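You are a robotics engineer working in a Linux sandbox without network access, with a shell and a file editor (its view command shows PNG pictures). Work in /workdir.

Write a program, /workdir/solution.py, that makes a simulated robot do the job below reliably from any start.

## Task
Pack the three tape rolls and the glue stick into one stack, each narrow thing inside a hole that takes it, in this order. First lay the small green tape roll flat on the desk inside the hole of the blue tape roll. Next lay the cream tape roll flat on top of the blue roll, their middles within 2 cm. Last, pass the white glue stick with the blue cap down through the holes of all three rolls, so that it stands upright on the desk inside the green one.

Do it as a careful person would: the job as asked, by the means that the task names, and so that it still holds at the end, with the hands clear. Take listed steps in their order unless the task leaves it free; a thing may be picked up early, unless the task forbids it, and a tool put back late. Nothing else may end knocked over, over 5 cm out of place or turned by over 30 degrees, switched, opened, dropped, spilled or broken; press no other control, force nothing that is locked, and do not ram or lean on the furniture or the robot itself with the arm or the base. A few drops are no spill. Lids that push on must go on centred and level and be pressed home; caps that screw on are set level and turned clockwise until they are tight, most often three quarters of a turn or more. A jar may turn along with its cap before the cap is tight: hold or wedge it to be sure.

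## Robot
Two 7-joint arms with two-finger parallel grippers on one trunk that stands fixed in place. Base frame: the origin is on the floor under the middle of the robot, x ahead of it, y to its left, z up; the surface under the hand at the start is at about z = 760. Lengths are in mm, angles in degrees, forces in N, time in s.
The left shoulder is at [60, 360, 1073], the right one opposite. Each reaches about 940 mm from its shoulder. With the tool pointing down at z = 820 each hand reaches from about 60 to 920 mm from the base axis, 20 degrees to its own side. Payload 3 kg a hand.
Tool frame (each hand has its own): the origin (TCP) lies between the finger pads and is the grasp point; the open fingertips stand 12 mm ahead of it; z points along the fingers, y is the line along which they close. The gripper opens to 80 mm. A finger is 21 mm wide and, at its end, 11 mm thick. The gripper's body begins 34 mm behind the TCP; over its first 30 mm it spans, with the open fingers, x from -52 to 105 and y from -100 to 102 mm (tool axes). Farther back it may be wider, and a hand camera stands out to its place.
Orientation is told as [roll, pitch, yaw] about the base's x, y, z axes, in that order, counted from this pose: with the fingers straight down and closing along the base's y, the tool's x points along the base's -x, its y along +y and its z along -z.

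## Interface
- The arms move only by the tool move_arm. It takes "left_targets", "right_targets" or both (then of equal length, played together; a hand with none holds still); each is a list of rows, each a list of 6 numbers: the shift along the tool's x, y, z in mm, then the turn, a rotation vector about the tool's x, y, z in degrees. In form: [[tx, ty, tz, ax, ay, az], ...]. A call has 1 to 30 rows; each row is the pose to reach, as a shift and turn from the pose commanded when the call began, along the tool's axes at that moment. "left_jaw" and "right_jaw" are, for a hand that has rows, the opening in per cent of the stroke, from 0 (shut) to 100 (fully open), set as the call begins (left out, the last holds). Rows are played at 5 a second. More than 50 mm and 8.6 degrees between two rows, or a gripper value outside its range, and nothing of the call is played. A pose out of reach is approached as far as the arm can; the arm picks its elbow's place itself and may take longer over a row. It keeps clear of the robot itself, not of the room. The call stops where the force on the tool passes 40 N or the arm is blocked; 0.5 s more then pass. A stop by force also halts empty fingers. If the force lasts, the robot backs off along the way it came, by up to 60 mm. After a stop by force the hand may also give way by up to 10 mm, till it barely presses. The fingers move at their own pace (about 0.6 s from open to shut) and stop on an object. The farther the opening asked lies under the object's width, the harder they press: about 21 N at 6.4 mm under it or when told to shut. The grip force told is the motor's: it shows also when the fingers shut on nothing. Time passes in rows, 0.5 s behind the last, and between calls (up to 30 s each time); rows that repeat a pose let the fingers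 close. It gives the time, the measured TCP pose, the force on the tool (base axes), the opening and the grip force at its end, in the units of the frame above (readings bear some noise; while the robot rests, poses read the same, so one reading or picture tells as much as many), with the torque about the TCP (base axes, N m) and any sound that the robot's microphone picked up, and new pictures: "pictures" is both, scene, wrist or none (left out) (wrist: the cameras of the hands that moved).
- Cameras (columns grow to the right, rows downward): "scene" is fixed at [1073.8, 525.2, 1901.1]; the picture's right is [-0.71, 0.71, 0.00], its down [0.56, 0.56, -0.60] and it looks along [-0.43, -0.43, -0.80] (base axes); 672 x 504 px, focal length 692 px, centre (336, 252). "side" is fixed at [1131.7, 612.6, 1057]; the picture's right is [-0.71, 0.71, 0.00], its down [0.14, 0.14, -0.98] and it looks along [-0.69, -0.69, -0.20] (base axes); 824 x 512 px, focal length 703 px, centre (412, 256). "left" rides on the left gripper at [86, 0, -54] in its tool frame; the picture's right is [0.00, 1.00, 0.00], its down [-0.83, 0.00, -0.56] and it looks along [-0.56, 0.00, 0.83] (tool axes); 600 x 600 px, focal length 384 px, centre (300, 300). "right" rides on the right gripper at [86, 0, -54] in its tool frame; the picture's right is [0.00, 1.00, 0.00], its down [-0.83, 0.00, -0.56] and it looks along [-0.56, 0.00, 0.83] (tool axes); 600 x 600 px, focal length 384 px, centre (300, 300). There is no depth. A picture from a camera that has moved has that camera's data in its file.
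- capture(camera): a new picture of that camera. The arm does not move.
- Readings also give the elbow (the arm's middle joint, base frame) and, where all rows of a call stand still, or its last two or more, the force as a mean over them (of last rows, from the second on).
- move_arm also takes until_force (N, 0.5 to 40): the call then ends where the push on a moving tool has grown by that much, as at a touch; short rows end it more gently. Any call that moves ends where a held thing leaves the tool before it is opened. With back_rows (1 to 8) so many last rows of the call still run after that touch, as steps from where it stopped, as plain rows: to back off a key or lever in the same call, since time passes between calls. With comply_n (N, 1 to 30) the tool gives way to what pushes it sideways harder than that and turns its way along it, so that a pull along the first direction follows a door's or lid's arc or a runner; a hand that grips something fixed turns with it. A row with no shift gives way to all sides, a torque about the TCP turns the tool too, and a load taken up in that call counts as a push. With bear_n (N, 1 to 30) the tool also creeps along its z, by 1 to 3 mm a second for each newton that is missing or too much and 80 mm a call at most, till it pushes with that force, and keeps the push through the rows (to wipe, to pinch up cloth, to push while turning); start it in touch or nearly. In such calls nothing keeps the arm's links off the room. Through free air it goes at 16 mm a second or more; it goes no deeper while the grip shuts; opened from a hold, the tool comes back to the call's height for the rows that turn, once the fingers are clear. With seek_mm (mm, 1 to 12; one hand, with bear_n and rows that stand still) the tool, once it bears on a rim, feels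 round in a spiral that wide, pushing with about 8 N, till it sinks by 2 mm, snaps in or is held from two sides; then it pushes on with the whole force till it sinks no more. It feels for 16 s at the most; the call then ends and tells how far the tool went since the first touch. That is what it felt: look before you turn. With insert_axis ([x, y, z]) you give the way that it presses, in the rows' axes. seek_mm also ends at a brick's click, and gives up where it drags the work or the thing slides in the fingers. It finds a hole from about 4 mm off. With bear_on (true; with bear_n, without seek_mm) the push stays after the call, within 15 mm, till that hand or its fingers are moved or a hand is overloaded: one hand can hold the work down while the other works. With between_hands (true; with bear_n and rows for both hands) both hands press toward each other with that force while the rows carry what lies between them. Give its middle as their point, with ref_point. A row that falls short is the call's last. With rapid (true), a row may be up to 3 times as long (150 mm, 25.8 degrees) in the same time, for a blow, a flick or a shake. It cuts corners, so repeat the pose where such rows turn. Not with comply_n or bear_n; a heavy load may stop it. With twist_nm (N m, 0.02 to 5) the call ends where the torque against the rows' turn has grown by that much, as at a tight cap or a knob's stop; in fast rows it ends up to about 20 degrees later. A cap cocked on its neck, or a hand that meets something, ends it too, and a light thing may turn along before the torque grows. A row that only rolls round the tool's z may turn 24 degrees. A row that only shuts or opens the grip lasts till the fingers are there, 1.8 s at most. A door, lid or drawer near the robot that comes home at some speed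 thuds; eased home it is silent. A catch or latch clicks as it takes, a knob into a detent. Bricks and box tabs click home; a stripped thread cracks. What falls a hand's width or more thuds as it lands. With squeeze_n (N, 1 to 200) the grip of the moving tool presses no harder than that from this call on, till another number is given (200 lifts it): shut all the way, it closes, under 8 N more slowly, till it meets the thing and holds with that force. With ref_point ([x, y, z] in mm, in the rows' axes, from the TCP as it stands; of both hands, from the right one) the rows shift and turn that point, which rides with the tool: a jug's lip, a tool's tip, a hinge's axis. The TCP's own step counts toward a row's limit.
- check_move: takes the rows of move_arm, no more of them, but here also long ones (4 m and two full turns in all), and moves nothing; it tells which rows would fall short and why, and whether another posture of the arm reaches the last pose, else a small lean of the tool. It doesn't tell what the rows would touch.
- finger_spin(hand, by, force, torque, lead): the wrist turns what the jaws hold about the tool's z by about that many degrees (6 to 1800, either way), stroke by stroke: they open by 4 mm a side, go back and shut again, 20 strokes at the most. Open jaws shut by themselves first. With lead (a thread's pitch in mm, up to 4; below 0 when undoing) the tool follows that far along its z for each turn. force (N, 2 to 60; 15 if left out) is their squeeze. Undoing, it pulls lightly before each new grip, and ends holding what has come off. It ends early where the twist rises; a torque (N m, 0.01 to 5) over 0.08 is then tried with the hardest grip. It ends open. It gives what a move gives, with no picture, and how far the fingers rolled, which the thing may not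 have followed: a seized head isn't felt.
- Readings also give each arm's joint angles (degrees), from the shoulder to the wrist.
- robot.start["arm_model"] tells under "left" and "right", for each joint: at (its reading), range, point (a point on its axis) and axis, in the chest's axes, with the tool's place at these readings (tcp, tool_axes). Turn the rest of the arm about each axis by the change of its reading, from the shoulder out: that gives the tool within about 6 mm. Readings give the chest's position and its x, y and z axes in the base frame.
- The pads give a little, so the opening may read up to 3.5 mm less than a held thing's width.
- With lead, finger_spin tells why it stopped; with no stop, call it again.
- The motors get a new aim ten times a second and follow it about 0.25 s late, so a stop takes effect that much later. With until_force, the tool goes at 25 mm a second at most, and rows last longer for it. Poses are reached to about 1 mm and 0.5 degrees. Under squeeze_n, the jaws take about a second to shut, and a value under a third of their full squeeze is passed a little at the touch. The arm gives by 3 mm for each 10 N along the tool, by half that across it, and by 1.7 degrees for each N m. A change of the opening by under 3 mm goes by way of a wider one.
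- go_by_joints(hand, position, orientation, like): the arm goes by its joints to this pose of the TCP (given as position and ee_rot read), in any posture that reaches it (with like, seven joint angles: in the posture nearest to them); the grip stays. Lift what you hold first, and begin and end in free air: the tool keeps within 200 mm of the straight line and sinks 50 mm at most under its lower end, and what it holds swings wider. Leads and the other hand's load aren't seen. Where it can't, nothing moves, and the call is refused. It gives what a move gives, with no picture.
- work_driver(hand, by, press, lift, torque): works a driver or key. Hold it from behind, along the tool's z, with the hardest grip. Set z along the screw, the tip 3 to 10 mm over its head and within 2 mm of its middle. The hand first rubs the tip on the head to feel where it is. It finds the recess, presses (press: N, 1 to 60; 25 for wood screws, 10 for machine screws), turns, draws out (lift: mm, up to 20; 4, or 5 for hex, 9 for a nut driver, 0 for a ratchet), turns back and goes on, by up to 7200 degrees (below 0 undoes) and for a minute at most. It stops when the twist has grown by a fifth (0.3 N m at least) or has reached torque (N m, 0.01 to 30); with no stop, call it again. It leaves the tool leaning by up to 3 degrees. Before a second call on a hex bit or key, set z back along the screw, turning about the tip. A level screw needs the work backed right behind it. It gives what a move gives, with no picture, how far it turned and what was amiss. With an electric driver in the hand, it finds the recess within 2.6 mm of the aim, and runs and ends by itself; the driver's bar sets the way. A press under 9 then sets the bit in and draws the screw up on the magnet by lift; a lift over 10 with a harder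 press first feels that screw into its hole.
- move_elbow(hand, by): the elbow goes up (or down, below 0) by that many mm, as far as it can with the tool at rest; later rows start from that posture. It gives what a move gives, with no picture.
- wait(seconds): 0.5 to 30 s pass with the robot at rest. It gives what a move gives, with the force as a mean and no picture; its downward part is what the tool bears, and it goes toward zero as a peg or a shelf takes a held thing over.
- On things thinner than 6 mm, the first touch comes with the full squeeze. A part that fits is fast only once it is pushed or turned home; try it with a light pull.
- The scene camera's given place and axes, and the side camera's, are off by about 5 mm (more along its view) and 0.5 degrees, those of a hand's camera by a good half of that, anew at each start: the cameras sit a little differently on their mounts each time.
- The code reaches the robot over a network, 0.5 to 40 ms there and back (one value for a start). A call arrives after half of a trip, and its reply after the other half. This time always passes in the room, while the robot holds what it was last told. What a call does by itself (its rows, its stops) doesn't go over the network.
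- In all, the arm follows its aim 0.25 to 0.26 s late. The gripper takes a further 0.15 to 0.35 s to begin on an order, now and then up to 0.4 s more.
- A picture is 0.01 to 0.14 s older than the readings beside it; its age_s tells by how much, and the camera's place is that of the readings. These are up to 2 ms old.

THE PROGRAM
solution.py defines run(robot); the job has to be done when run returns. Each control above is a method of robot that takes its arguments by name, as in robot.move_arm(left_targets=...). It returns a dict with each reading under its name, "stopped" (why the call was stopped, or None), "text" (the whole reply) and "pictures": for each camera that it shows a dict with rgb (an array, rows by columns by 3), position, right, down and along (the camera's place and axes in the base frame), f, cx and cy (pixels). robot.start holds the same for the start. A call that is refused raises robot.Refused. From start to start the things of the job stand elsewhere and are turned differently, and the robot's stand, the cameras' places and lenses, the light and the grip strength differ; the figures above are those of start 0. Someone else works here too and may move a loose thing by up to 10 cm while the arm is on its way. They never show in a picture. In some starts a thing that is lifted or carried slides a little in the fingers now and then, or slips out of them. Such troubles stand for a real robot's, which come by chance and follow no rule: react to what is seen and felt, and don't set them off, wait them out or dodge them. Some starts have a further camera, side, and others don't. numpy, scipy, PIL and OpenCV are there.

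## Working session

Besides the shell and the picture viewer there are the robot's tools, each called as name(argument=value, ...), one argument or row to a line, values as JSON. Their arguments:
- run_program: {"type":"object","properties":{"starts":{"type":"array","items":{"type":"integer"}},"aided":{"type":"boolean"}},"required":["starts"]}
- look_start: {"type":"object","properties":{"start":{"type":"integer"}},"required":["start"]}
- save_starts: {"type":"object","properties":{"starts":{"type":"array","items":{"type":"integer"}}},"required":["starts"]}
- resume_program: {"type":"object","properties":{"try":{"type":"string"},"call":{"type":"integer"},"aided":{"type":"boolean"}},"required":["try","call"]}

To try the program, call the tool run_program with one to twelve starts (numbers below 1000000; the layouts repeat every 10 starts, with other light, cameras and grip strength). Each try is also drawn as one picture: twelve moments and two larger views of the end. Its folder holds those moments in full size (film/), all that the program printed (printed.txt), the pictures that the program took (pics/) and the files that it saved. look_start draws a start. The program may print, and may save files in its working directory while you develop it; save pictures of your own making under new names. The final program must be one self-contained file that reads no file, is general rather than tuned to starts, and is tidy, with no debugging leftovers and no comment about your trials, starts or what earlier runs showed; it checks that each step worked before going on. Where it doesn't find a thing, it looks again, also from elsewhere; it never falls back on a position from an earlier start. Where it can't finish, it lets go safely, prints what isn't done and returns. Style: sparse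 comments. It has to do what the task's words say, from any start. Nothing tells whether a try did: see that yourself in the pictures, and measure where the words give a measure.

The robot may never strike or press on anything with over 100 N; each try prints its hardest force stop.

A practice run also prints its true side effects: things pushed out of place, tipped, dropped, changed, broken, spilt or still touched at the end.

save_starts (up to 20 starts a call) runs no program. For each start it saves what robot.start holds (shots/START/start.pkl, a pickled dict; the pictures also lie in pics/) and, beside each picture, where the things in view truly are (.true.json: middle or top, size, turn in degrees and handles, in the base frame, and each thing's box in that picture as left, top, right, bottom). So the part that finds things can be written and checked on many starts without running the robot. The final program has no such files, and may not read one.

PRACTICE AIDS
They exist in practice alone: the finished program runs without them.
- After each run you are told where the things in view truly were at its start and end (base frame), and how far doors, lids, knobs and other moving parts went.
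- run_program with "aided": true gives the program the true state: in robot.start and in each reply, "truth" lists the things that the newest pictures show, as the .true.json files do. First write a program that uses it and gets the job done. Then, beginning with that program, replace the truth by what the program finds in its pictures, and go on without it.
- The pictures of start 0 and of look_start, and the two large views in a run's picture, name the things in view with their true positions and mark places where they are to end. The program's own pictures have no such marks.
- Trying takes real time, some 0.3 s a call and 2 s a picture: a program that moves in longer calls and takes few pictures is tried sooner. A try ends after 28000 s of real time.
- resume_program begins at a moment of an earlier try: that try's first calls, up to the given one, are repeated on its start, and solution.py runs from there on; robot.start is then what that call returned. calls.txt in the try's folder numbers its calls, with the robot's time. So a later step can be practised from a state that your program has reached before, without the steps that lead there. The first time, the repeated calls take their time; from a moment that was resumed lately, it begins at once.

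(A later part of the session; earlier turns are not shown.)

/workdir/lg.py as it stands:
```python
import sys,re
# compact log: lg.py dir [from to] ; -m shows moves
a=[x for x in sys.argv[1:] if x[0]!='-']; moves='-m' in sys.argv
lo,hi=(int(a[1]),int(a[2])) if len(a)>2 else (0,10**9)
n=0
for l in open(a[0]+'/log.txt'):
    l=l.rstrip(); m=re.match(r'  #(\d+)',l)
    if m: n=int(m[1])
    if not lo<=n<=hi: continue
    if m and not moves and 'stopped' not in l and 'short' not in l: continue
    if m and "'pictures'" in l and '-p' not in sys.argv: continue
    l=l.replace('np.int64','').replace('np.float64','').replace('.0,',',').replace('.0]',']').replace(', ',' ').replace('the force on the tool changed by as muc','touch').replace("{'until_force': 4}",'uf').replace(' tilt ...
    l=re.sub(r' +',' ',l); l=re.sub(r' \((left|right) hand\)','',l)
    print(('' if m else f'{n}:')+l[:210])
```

View /workdir/pics/a.png

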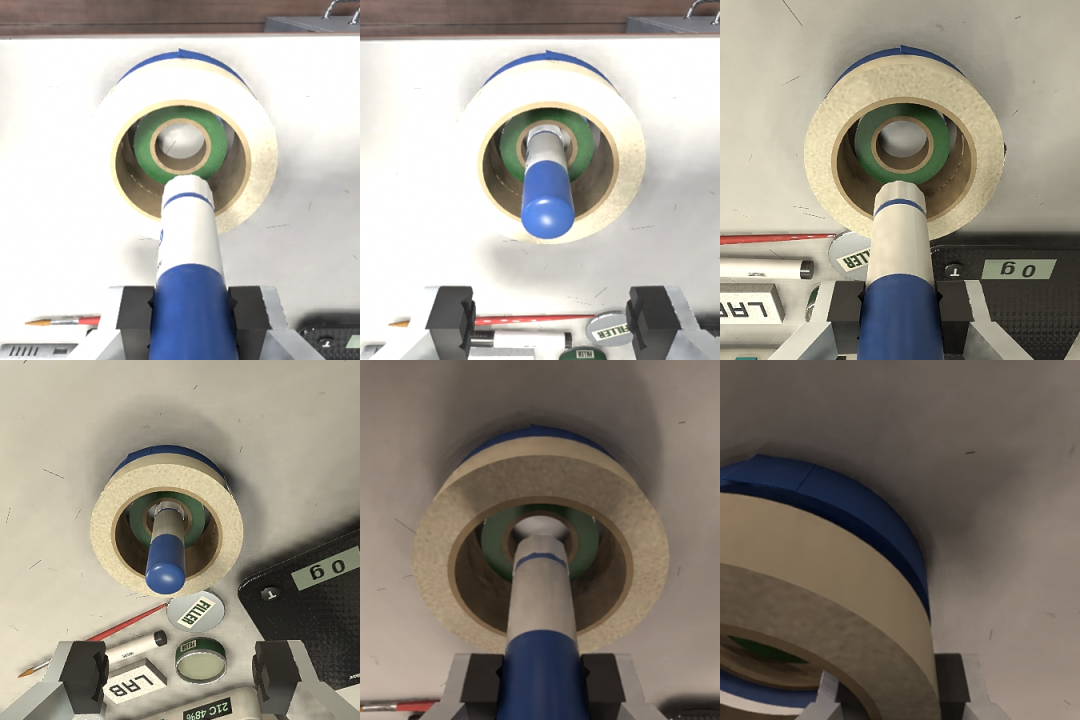

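```bash
cd /workdir && ls && wc -l p_*.py && cat mk.sh mks.sh ls.sh && cat p_vision.py
```

```text
base.py
clean.py
fake.py
ld.py
lg.py
ls.sh
mk.sh
mks.sh
o1.txt
o2.txt
old
p_dev.py
p_job.py
p_motion.py
p_vision.py
pics
rect.py
runs
scen.py
scen_.py
sh.py
shots
solution.py
start0
t1.py
t2.py
t3.py
t4.py
t5.py
t6.py
t7.py
t8.py
  102 p_dev.py
  517 p_job.py
  229 p_motion.py
  430 p_vision.py
 1278 total
#!/bin/sh
cd /workdir
cat p_vision.py p_motion.py p_job.py > clean.py
if [ "$1" = clean ]; then cp clean.py solution.py; else cat clean.py p_dev.py $2 > solution.py; fi
python3 -c "import solution"
#!/bin/sh
cd /workdir; (echo "KIND=$1"; echo "SEED=${2:-0}"; cat scen.py) > scen_.py; ./mk.sh dev scen_.py
#!/bin/sh
# log from the scenario on, major lines only
python3 /workdir/lg.py /workdir/runs/$1 | sed -n "/${2:-SCENARIO}/,\$p" | grep -v "sight cream\|sight blue\|FREE_SPOT\|BRING\|!! bring\|LET_GO\|touch" | cut -c1-170 | head -${3:-30}
"""Nest three tape rolls and a glue stick in one stack. Lengths in mm, angles in degrees."""
from collections import Counter, namedtuple
from itertools import product

import cv2
import numpy as np
from scipy import ndimage
from scipy.optimize import least_squares
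from scipy.spatial.distance import cdist
from scipy.spatial.transform import Rotation

DESK = 760.0
UP = np.array([0.0, 0.0, 1.0])
AREA = ((450.0, 930.0), (-760.0, 520.0))

Roll = namedtuple("Roll", "outer core hole height")
ROLLS = {
    "blue": Roll(55.5, 41.0, 38.0, 25.0),
    "cream": Roll(55.5, 41.0, 38.0, 25.0),
    "green": Roll(31.0, 20.5, 17.5, 19.0),
}
STICK_LENGTH, STICK_RADIUS = 97.0, 12.4
STICK_BAND = (17.0, 21.0)  # heights of the blue band's edges
CAP = ((60.0, 12.4), (94.5, 12.4), (96.4, 10.0), (97.0, 3.0))  # height and radius

# point: the middle of a roll's top face, or of the stick's foot
Pose = namedtuple("Pose", "point axis quality")


def unit(v):
    v = np.asarray(v, float)
    return v / np.maximum(np.linalg.norm(v, axis=-1, keepdims=True), 1e-9)


def apart(a, b):
    return float(np.hypot(a[0] - b[0], a[1] - b[1]))


def heading(angle):
    return np.array([np.cos(np.radians(angle)), np.sin(np.radians(angle)), 0.0])


def bearing(v):
    return float(np.degrees(np.arctan2(v[1], v[0])))


def angle_between(a, b):
    return float(np.degrees(np.arccos(np.clip(a @ b, -1, 1))))


def tilt(axis):
    return angle_between(axis, UP)


def spokes(axis, count):
    a = unit(np.cross(axis, np.eye(3)[np.argmin(np.abs(axis))]))
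    t = np.linspace(0, 2 * np.pi, count, endpoint=False)[:, None]
    return np.cos(t) * a + np.sin(t) * np.cross(axis, a)


def ramp(x, low, high):
    return np.clip((x - low) / (high - low), 0, 1)


def spin(vector):
    return Rotation.from_rotvec(vector, degrees=True).as_matrix()


def lean_to(axis, start=UP):
    """The rotation vector that takes the start to this axis."""
    return unit(np.cross(start, axis)) * angle_between(start, axis)


def at_height(point, z):
    return np.array([point[0], point[1], z])


def around(point, span):
    return tuple((c - span, c + span) for c in point[:2])


def differ(a, b, shift, turn):
    return np.linalg.norm(a.point - b.point) > shift or angle_between(a.axis, b.axis) > turn


def best(poses):
    return max(filter(None, poses), key=lambda pose: pose.quality, default=None)


class View:
    """A white-balanced picture with its camera's place."""

    def __init__(self, picture, origin=None, axes=None):
        self.origin = np.array(picture["position"], float) if origin is None else origin
        self.axes = camera_axes(picture) if axes is None else axes
        self.f = picture["f"]
        self.centre = np.array([picture["cx"], picture["cy"]])
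        rgb = cv2.GaussianBlur(np.asarray(picture["rgb"], np.float32), (0, 0), 0.7)
        glare = ramp(rgb[..., 1], 235, 250)
        few = rgb[::4, ::4].reshape(-1, 3) + 1
        top = few.max(1)
        grey = few[(few.min(1) > 0.72 * top) & (top > min(np.median(top), 150)) & (top < 250)]
        if len(grey) > 100:
            rgb = rgb / np.median(grey / grey.mean(1, keepdims=True), axis=0)
        r, g, b = rgb.transpose(2, 0, 1)
        light = rgb.mean(2) + 8
        yellow, red = ((r + g) / 2 - b) / light, (r - g) / light
        self.light = light / np.percentile(light[::4, ::4], 80)
        self.edge = {"blue": (b - r) / 100, "green": (g - r) / 60, "cream": -4 * cv2.GaussianBlur(yellow, (0, 0), 1.0)}
        self.paint = {
            "blue": ramp(np.minimum(b - r, 2 * (b - g)) / light, 0.25, 0.5),
            "green": ramp((g - np.maximum(r, b)) / light, 0.05, 0.15),
            "cream": np.maximum(glare, ramp(yellow, 0.03, 0.08)) * ramp(yellow, 0.36, 0.28)
            * ramp(red, 0.16, 0.1) * ramp(red, -0.09, -0.04) * ramp(self.light, 0.4, 0.6),
            "card": ramp(yellow, 0.16, 0.26) * ramp(red, -0.02, 0.04),
            "white": ramp(np.hypot(yellow, red), 0.22, 0.12) * ramp(self.light, 0.25, 0.45),
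        }

    def project(self, points):
        d = (points - self.origin) @ self.axes
        return self.centre + self.f * d[..., :2] / np.maximum(d[..., 2:], 1e-3)

    def rays(self, pixels):
        flat = (pixels - self.centre) / self.f
        return np.concatenate([flat, np.ones_like(flat[..., :1])], -1) @ self.axes.T

    def on_plane(self, pixels, point, normal=UP):
        rays = self.rays(pixels)
        return self.origin + rays * (((point - self.origin) @ normal) / (rays @ normal))[..., None]

    def shows(self, pixels):
        return np.all((pixels > 1) & (pixels < np.array(self.light.shape[::-1]) - 1), axis=-1)

    def read(self, image, pixels):
        return ndimage.map_coordinates(image, [pixels[..., 1] - 0.5, pixels[..., 0] - 0.5], order=1)

    def colour(self, name, points):
        return self.read(self.paint[name], self.project(np.atleast_2d(points)))

    def trace(self, name, start, end):
        """Where the colour rises most steeply on each line of pixels, and which rises are clear."""
        length = np.linalg.norm(end - start, axis=1)
        count = int(np.clip(4 * length.max(), 12, 240))
        line = start[:, None] + (end - start)[:, None] * np.linspace(0, 1, count)[:, None]
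        step = np.maximum(length, 1e-3) / (count - 1)
        slope = ndimage.gaussian_filter1d(
            self.read(self.edge[name], line), 0.7 / np.median(step), axis=1, order=1, mode="nearest")
        rows, peak = np.arange(len(line)), slope.argmax(1)
        rise = slope[rows, peak] / step
        clear = (peak > 0) & (peak < count - 1) & self.shows(start) & self.shows(end)
        return line[rows, peak], clear & (rise > max(0.015, 0.15 * np.percentile(rise, 80)))


def camera_axes(picture):
    return Rotation.from_matrix(np.column_stack([picture[k] for k in ("right", "down", "along")])).as_matrix()


def grid(level, step, area):
    x, y = np.meshgrid(*(np.arange(low, high, step) for low, high in area), indexing="ij")
    return np.stack([x, y, np.full_like(x, level)], -1)


def peaks(score, least, count):
    tops = np.argwhere((score == ndimage.maximum_filter(score, 11)) & (score > least))
    return sorted(map(tuple, tops), key=lambda at: -score[at])[:count]


def ring_mean(image, step, low, high):
    span = np.arange(-np.ceil(high / step), np.ceil(high / step) + 1) * step
    radius = np.hypot(*np.meshgrid(span, span))
    ring = ((radius >= low) & (radius <= high)).astype(np.float32)
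    return cv2.filter2D(image, -1, ring / ring.sum(), borderType=cv2.BORDER_CONSTANT)


def roll_guesses(view, name, level, area):
    """Places on that level where a ring of tape surrounds a card core."""
    roll, step = ROLLS[name], 2.0
    points = grid(level, step, area)
    tape, card = view.colour(name, points), view.colour("card", points)
    score = ring_mean(tape, step, roll.core + 1, roll.outer - 2) - ring_mean(tape, step, roll.core - 9, roll.core - 1)
    score *= 0.3 + ring_mean(card, step, roll.hole - 2, roll.core)
    return [points[at] for at in peaks(score, 0.06, 3)]


def fit_seam(view, name, point, axis, may_tilt, least, reaches):
    """Fit a circle to the seam between a roll's core and its tape."""
    roll, count = ROLLS[name], 96
    across = spokes(axis, 4)[:2]

    def unpack(x):
        return point + x[:3], unit(axis + x[3:] @ across / 50) if may_tilt else axis

    def misses(x, pixels):
        middle, normal = unpack(x)
        return np.linalg.norm(view.on_plane(pixels, middle, normal) - middle, axis=1) - roll.core

    x = np.zeros(5 if may_tilt else 3)
    grain = np.linalg.norm(point - view.origin) / view.f
    for reach in reaches:
        middle, normal = unpack(x)
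        out, reach = spokes(normal, count), max(reach, 2.5 * grain)
        pixels, clear = view.trace(name, view.project(middle + out * (roll.core - reach)),
                                   view.project(middle + out * (roll.core + reach)))
        if clear.sum() < 0.75 * least * count:
            return None
        pixels = pixels[clear]
        x = least_squares(lambda v: np.r_[misses(v, pixels), 0.01 * v], x,
                          loss="cauchy", f_scale=reach / 6, max_nfev=20).x
    middle, normal = unpack(x)
    quality = np.sum(np.abs(misses(x, pixels)) < 0.4 + 0.6 * grain) / count
    out = spokes(normal, count)
    tape = view.colour(name, middle + out * (roll.core + 5)).mean()
    card = max(view.colour("card", middle + out * (roll.core - inset)).mean() for inset in (1.5, 3, 5))
    if quality < least or tape < 0.85 * least or card < 0.12:
        return None
    return Pose(middle, normal, quality)


def seam_contrast(view, name, pose):
    out = spokes(pose.axis, 96)
    card, tape = (view.read(view.edge[name], view.project(pose.point + out * (ROLLS[name].core + d))) for d in (-1.5, 1.5))
    return np.mean(tape - card)


def fit_roll(view, name, point, axis=UP, may_tilt=False, least=0.4):
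    pose = fit_seam(view, name, point, axis, may_tilt, least, (9, 6, 3, 2))
    if pose and name == "cream":  # the fit may have taken the hole's edge for the pale seam
        nearer = view.origin + (pose.point - view.origin) * ROLLS[name].hole / ROLLS[name].core
        other = fit_seam(view, name, nearer, pose.axis, may_tilt, 0.8 * pose.quality, (1.5, 1.2))
        if other and seam_contrast(view, name, other) > 0.5 * seam_contrast(view, name, pose):
            return other
    return pose


def refit_roll(view, name, point, axis=UP, least=0.4):
    """Fit a roll about the given axis, or tilted from it where that fits clearly better."""
    level = fit_roll(view, name, point, axis, least=least)
    if level and level.quality > 0.85:
        return level
    tilted = fit_roll(view, name, level.point if level else point, axis, True, least + 0.1)
    if tilted and 4 < angle_between(tilted.axis, axis) < 50 and tilted.quality > 1.2 * (level.quality if level else 0):
        return tilted
    return level


def onto_level(view, pose, level):
    return pose._replace(point=view.on_plane(view.project(pose.point), UP * level))


def find_roll(view, name, area=AREA, raw=False):
    """A roll's pose. Unless raw, one that lies flat is put on the level where it must rest."""
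    levels = DESK + ROLLS[name].height + np.array([0, ROLLS["blue"].height])
    slack = max(4, 0.11 * (view.origin[2] - DESK) - 10)
    found = None
    for level in (levels[0], levels[1], levels.mean()):
        for guess in roll_guesses(view, name, level, area):
            pose = refit_roll(view, name, guess)
            if pose and levels[0] - slack < pose.point[2] < levels[1] + 30 + slack:
                found = best([found, pose])
            if found and found.quality > 0.75:
                break
        if found and found.quality > 0.6:
            break
    if found and not raw and tilt(found.axis) < 1:
        for level in levels[::-1] if name == "cream" and found.point[2] > levels.mean() else levels:
            if abs(found.point[2] - level) < slack:
                return onto_level(view, found, level)
    return found


def outline_stayed(view, name, pose):
    """Whether the roll's foot, on the camera's side, is still where the pose says."""
    out = np.array([heading(bearing(view.origin - pose.point) + a) for a in range(-40, 41, 4)])
    foot, outer = pose.point - UP * ROLLS[name].height, ROLLS[name].outer
    _, clear = view.trace(name, view.project(foot + out * (outer + 6)), view.project(foot + out * (outer - 6)))
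    beyond = view.colour(name, foot + out * (outer + 9)).mean()
    return clear.mean() > 0.5 and beyond < 0.2 and view.colour(name, foot + out * (outer - 6)).mean() > 0.3


def facing(view, foot, axis):
    """Unit vectors across the stick: toward the camera, and sideways."""
    side = unit(np.cross(axis, view.origin - foot - 60 * axis))
    return np.cross(side, axis), side


def stick_marks(view, foot, axis):
    """Points on the cap's outline and the band's edges, with picture directions that lead out of the blue."""
    out = spokes(axis, 32)
    solid = np.concatenate([foot + h * axis + r * out for h, r in CAP])
    corners = solid[cv2.convexHull(view.project(solid).astype(np.float32), returnPoints=False)[:, 0]]
    steps = np.roll(corners, -1, 0) - corners
    sides = view.project(corners + steps) - view.project(corners)
    lengths = np.linalg.norm(sides, axis=1)
    along = (np.arange(72) + 0.5) / 72 * lengths.sum()
    k = np.searchsorted(np.cumsum(lengths), along)
    share = 1 - (np.cumsum(lengths)[k] - along) / lengths[k]
    points, normals = [corners[k] + steps[k] * share[:, None]], [unit(sides[k, ::-1] * [1, -1])]
    front, side = facing(view, foot, axis)
    turn = np.linspace(-1, 1, 9)[:, None]
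    arc, tangent = np.cos(turn) * front + np.sin(turn) * side, np.cos(turn) * side - np.sin(turn) * front
    for height, way in zip(STICK_BAND, (-1, 1)):
        edge = foot + height * axis + STICK_RADIUS * arc
        pixels = view.project(edge)
        normal = unit((view.project(edge + tangent) - pixels)[:, ::-1] * [1, -1])
        points.append(edge)
        normals.append(normal * np.sign(np.sum(normal * (view.project(edge + way * axis) - pixels), 1))[:, None])
    return np.concatenate(points), np.concatenate(normals)


def fit_stick(view, foot, axis, shifts=np.eye(3), turns=None):
    """Fit the stick's blue edges; it may move along the shifts and about the turns (any, if left out)."""
    turns = spokes(axis, 4)[:2] if turns is None else np.reshape(turns, (-1, 3))
    grain = np.linalg.norm(foot + 75 * axis - view.origin) / view.f

    def moved(x, points):
        pivot = foot + 75 * axis
        return pivot + (points - pivot) @ spin(x[len(shifts):] @ turns).T + x[:len(shifts)] @ shifts

    def misses(x):
        return np.sum((view.project(moved(x, points)) - pixels) * normals, axis=1)[clear] * grain

    for reach in (8, 6, 4, 2.5, 1.5):
        points, normals = stick_marks(view, foot, axis)
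        rim, span = view.project(points), normals * max(reach / grain, 2.5)
        pixels, clear = view.trace("blue", rim + span, rim - span)
        if clear.mean() < 0.3:
            return None
        fit = least_squares(lambda x: np.r_[misses(x), 0.03 * x], np.zeros(len(shifts) + len(turns)),
                            loss="cauchy", f_scale=reach / 6, max_nfev=15)
        foot, tip = moved(fit.x, np.array([foot, foot + axis]))
        axis = tip - foot
    quality = np.sum(np.abs(fit.fun[:clear.sum()]) < 0.4 + 0.6 * grain) / len(clear)
    if quality < 0.4 or stick_likeness(view, foot, axis) < 0.25:
        return None
    return Pose(foot, axis, quality)


def stick_likeness(view, foot, axis):
    """How well the side that faces the camera shows a blue cap on a white body."""
    front, side = facing(view, foot, axis)

    def mean(name, heights, offsets):
        return np.mean([view.colour(name, foot + h * axis + o) for h in heights for o in offsets], axis=0)

    face = [STICK_RADIUS * v for v in (front, 0.7 * (front + side), 0.7 * (front - side))]
    beside = mean("blue", (70, 85), [side * 19, side * -19])
    return mean("blue", (64, 76, 90), face) * (0.2 + mean("white", (26, 42, 54), face)) * (1 - 0.7 * beside)


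def fit_standing(view, foot):
    return fit_stick(view, at_height(foot, DESK), UP, np.eye(3)[:2], ())


def find_standing(view, area=AREA):
    feet = grid(DESK, 3.0, area)
    return best(fit_standing(view, feet[at]) for at in peaks(stick_likeness(view, feet, UP), 0.4, 3))


def fallen_guesses(view, area):
    """Likely poses of a stick that lies, leans or stands on something."""
    axes = np.array([UP] + [np.cos(t) * UP + np.sin(t) * heading(a) for t in np.radians([20, 40, 60, 75, 90, 105])
                            for a in range(0, 360, 12)])
    guesses = []
    for level in DESK + np.array([12.5, 35, 60, 80, 100, 125]):
        points = grid(level, 3.0, area)
        blue = view.colour("blue", points)
        for at in peaks(ring_mean(blue, 3.0, 0, 12) - ring_mean(blue, 3.0, 22, 32), 0.45, 4):
            near = (slice(max(at[0] - 6, 0), at[0] + 7), slice(max(at[1] - 6, 0), at[1] + 7))
            middle = np.average(points[near].reshape(-1, 3), 0, blue[near].ravel())
            feet = middle - 78 * axes
            score = stick_likeness(view, feet, axes) * (feet[:, 2] > DESK - 6)
            band = [view.colour("blue", feet + h * axes + STICK_RADIUS * facing(view, feet, axes)[0])
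                    for h in range(13, 26, 2)]
            score *= 1 + 0.5 * np.max(band, axis=0)
            guesses += [(score[k], feet[k], axes[k]) for k in np.argsort(-score)[:3] if score[k] > 0.5]
    return [guess[1:] for guess in sorted(guesses, key=lambda guess: -guess[0])[:14]]


def find_stick(view, area=AREA, last=None):
    """The stick's pose, tried first as standing on the desk."""
    def fit(foot, axis):
        pose = fit_stick(view, foot, axis)
        floor = DESK - 0.07 * (view.origin[2] - DESK)
        return pose if pose and pose.quality > 0.65 and (pose.point + 50 * pose.axis)[2] > floor else None

    standing = find_standing(view, area)
    if standing and standing.quality > 0.85:
        return standing
    found = best(fit(pose.point, pose.axis) for pose in (standing, last) if pose)
    if not found or found.quality < 0.8:
        found = best([found] + [fit(*guess) for guess in fallen_guesses(view, area)])
    if not found or standing and standing.quality > found.quality - 0.1:
        return standing
    cap = found.point + 75 * found.axis
    if tilt(found.axis) < 6 and abs(found.point[2] - DESK) < 9:
        return fit_standing(view, found.point) or found
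    if abs(found.axis[2]) < 0.25 and cap[2] < DESK + STICK_RADIUS + 10:
        axis = heading(bearing(found.axis))
        cap = view.on_plane(view.project(cap), UP * (DESK + STICK_RADIUS))
        return fit_stick(view, cap - 75 * axis, axis, np.eye(3)[:2], UP) or found
    return found


def find(view, name, area=AREA, last=None):
    return find_stick(view, area, last) if name == "stick" else find_roll(view, name, area)


def find_held(view, name, last, pivot, line):
    """The pose of a held thing, which may have slid down or turned about the fingers' closing line."""
    enough = {"green": 0.55, "cream": 0.48, "stick": 0.85}[name]
    found = None
    for turn, slide in product((0, 12, -12, 24, -24, 36, -36), (0, 9, 18)):
        point, axis = pivot + spin(line * turn) @ (last.point - pivot) - UP * slide, spin(line * turn) @ last.axis
        pose = fit_stick(view, point, axis) if name == "stick" else refit_roll(view, name, point, axis, 0.3)
        if pose and not differ(pose, last, 60 if name == "stick" else 25, 45):
            found = best([found, pose])
        if found and found.quality > enough:
            break
    return found


def bare_desk(view, area):
    """Points of the desk, and how far each is from anything that isn't bare desk."""
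    step = 3.0
    points = grid(DESK, step, area)
    pixels = view.project(points)
    light = ndimage.median_filter(view.read(view.light, pixels), 3)
    rough = ndimage.gaussian_gradient_magnitude(np.log(light + 0.05), 1.0) > 0.07
    taken = rough | (ndimage.median_filter(view.read(view.paint["white"], pixels), 3) < 0.3) | ~view.shows(pixels)
    return points, ndimage.distance_transform_edt(np.pad(~taken, 1))[1:-1, 1:-1] * step
```

```bash
cd /workdir && cat p_motion.py
```

```text
TOOL_DOWN = np.diag([-1.0, 1.0, -1.0])
ARM_LENGTH, WRIST_BACK, WRIST_OFFSET = 719.0, 207.0, 88.0

# The tool points down, is turned by yaw about the vertical, then leans by a level rotation vector.
Stance = namedtuple("Stance", "point yaw lean")


class Trouble(Exception):
    """A step didn't work; look again and go on."""


def frame(stance):
    return spin(stance.lean) @ spin(UP * stance.yaw) @ TOOL_DOWN


def stance_of(point, axes, near):
    lean = lean_to(-axes[:, 2])
    yaw = bearing(-(spin(-lean) @ axes)[:, 0])
    return Stance(np.array(point, float), near + (yaw - near + 180) % 360 - 180, lean)


def upright(point, yaw):
    return Stance(np.array(point, float), yaw, np.zeros(3))


def shifted(stance, by):
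    return stance._replace(point=stance.point + by)


def lifted_to(stance, z):
    return stance._replace(point=at_height(stance.point, z))


def separation(a, b):
    return np.linalg.norm(a.point - b.point), np.hypot(a.yaw - b.yaw, np.linalg.norm(a.lean - b.lean))


def between(a, b, step, turn=7.5):
    """Even steps from a (left out) to b."""
    distance, angle = separation(a, b)
    count = int(max(1, np.ceil(distance / step), np.ceil(angle / turn)))
    return [Stance(*(p + (q - p) * k / count for p, q in zip(a, b))) for k in range(1, count + 1)]


def to_tool(stance, pose):
    axes = frame(stance)
    return pose._replace(point=(pose.point - stance.point) @ axes, axis=pose.axis @ axes)


def to_base(stance, pose):
    axes = frame(stance)
    return pose._replace(point=stance.point + axes @ pose.point, axis=axes @ pose.axis)


class Hand:
    """One arm with its gripper and camera."""

    def __init__(self, robot, side):
        self.robot, self.side = robot, side
        self.sign = 1 if side == "left" else -1
        start = robot.start
        self.shoulder = np.add(start["chest position"], start["arm_model"][side]["point"][0])
        self.aim = None
        self.read(start)
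        picture, axes = start["pictures"][side], frame(self.now)
        self.mount = (picture["position"] - self.now.point) @ axes, axes.T @ camera_axes(picture)
        self.calibrated = False
        self.load = self.hold = None

    def read(self, reply):
        axes = Rotation.from_euler("xyz", reply[self.side + "_ee_rot"], degrees=True).as_matrix() @ TOOL_DOWN
        self.now = stance_of(reply[self.side + "_position"], axes, self.aim.yaw if self.aim else 0)
        self.gap = reply[self.side + "_finger_gap"]
        self.aim = self.aim or self.now

    def spare_reach(self, stance):
        along = frame(stance)[:, 2]
        wrist = stance.point - WRIST_BACK * along - self.shoulder
        across = np.linalg.norm(np.cross(wrist, along)) - WRIST_OFFSET
        return ARM_LENGTH - np.hypot(wrist @ along, across)

    def yaw_range(self, point):
        middle = bearing(point - self.shoulder) - 45 * self.sign
        return middle - 145, middle + 145

    def yaws(self, point, base=0.0):
        low, high = self.yaw_range(point)
        return [yaw for yaw in base % 15 + np.arange(-360, 360, 15) if low < yaw < high]

    def within_reach(self, point, limit=760.0):
        out = at_height(point - self.shoulder, 0)
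        return point - unit(out) * max(0, np.linalg.norm(out) - limit)

    def rows(self, path):
        axes = frame(self.aim)
        return [np.r_[(s.point - self.aim.point) @ axes,
                      Rotation.from_matrix(axes.T @ frame(s)).as_rotvec(degrees=True)].tolist() for s in path]

    def can_follow(self, stances):
        path = [s for a, b in zip([self.aim] + stances, stances) for s in between(a, b, 1000, 60)]
        try:
            return "fall short" not in self.robot.check_move(**{self.side + "_targets": self.rows(path)})["text"]
        except self.robot.Refused:
            return False

    def play(self, path, jaw=None, **options):
        """Play a path of short steps; gives why it was stopped, if it was."""
        if jaw is not None:
            options[self.side + "_jaw"] = 100 * jaw / 80
        while path:
            count = sum(separation(self.aim, s)[1] < 165 for s in path[:30])
            part, path = path[:count], path[count:]
            reply = self.robot.move_arm(**{self.side + "_targets": self.rows(part)}, **options)
            options.pop(self.side + "_jaw", None)
            passed = [self.aim] + part
            self.aim = part[-1]
            self.read(reply)
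            if reply["stopped"]:
                fine = [s for a, b in zip(passed, part) for s in between(a, b, 0.5, 0.5)]
                self.aim = min(fine, key=lambda s: np.hypot(*separation(s, self.now)))
            elif self.lags():
                self.read(self.robot.wait(seconds=1))
            if self.lags():
                self.aim = self.now
                return reply["stopped"] or "fell short"
            if reply["stopped"]:
                return reply["stopped"]
        return None

    def lags(self):
        distance, angle = separation(self.aim, self.now)
        return distance > 9 or angle > 4

    def follow(self, stances, jaw=None):
        path = [s for a, b in zip([self.aim] + stances, stances) for s in between(a, b, *self.pace())]
        stopped = self.play(path, jaw)
        if stopped:
            raise Trouble(f"the {self.side} arm {stopped}")

    def pace(self):
        return (25, 5) if self.load else (45, 7.5)

    def feel(self, stance, step=4.0):
        """Go slowly toward the stance till a touch; gives the way that is left."""
        stopped = self.play(between(self.aim, stance, step), until_force=4)
        if stopped and "left the tool" in stopped:
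            raise Trouble("the load left the fingers")
        return float(np.linalg.norm(stance.point - self.aim.point)) if stopped else 0.0

    def settle(self, stance):
        """Correct the aim till the tool is really at the stance."""
        for _ in range(4):
            distance, angle = separation(stance, self.now)
            if distance < 0.8 and angle < 0.6:
                return
            self.follow([Stance(*(aim + want - now for aim, want, now in zip(self.aim, stance, self.now)))])

    def set_gap(self, gap):
        self.play([self.aim] * 3, gap)

    def shoot(self):
        reply = self.robot.move_arm(**{self.side + "_targets": [[0.0] * 6]}, pictures="wrist")
        self.read(reply)
        return reply["pictures"][self.side]

    def view_of(self, picture, stance):
        axes = frame(stance)
        return View(picture, stance.point + axes @ self.mount[0], axes @ self.mount[1])

    def look(self):
        return self.view_of(self.shoot(), self.now)

    def calibrate(self, sightings, level):
        """Fit the camera's mount to sightings (stance, point) of one roll that lies still on a known level."""
        place, turn = self.mount
        stances = [(s.point, frame(s)) for s, _ in sightings]
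        seen = [((point - at) @ axes - place) @ turn for (at, axes), (_, point) in zip(stances, sightings)]

        def misses(x):
            points = [at + axes @ (place + x[:3] + spin(x[3:6]) @ turn @ q) for (at, axes), q in zip(stances, seen)]
            out = []
            for point, (at, axes) in zip(points, stances):
                sight = unit(point - at - axes @ place)
                miss = point - at_height(x[6:], level)
                out += [miss @ sight / 1.2, *(miss - miss @ sight * sight) / 0.3]
            return np.r_[out, x[:3] / 3, x[3:6] / 0.35]

        fit = least_squares(misses, np.r_[np.zeros(6), sightings[0][1][:2]])
        if np.abs(fit.fun).max() < 4.5:
            self.mount = place + fit.x[:3], spin(fit.x[3:6]) @ turn
            self.calibrated = True


def slab(xs, ys, z):
    x, y = np.meshgrid(*(np.linspace(low, high, int((high - low) / 14) + 2) for low, high in (xs, ys)))
    return np.column_stack([x.ravel(), y.ravel(), np.full(x.size, z)])


BODY = np.concatenate([slab((-35, 35), (-102, 102), -34), slab((35, 108), (-35, 35), -34),
                       slab((-52, -35), (-30, 30), -34)])


def finger_points(gap):
    return np.array([[x, side * (gap / 2 + y), z] for x in (-10.5, 0, 10.5) for side in (-1, 1)
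                     for y, z in ((0, 12), (11, 12), (0, -9), (11, -9), (24, -28))])


def columns(name, pose):
    """A thing as upright columns: x, y, bottom, top and radius."""
    if name == "stick":
        line = pose.point + np.linspace(0, STICK_LENGTH, 9)[:, None] * pose.axis
        sag = STICK_RADIUS * np.hypot(*pose.axis[:2])
        return np.column_stack([line[:, :2], line[:, 2] - sag, line[:, 2] + sag, np.full(9, STICK_RADIUS)])
    roll = ROLLS[name]
    ring = pose.point + spokes(pose.axis, 32) * (roll.outer + roll.hole) / 2
    return np.column_stack([ring[:, :2], ring[:, 2] - roll.height, ring[:, 2], np.full(32, (roll.outer - roll.hole) / 2)])


def lowest(name, pose):
    return columns(name, pose)[:, 2].min()


def clearance(stance, points, things):
    """The least room between these points of the hand and the things or the desk."""
    points = stance.point + points @ frame(stance).T
    beside = cdist(points[:, :2], things[:, :2]) - things[:, 4]
    return np.maximum(beside, points[:, 2:] - things[:, 3]).min(initial=points[:, 2].min() - DESK)
```

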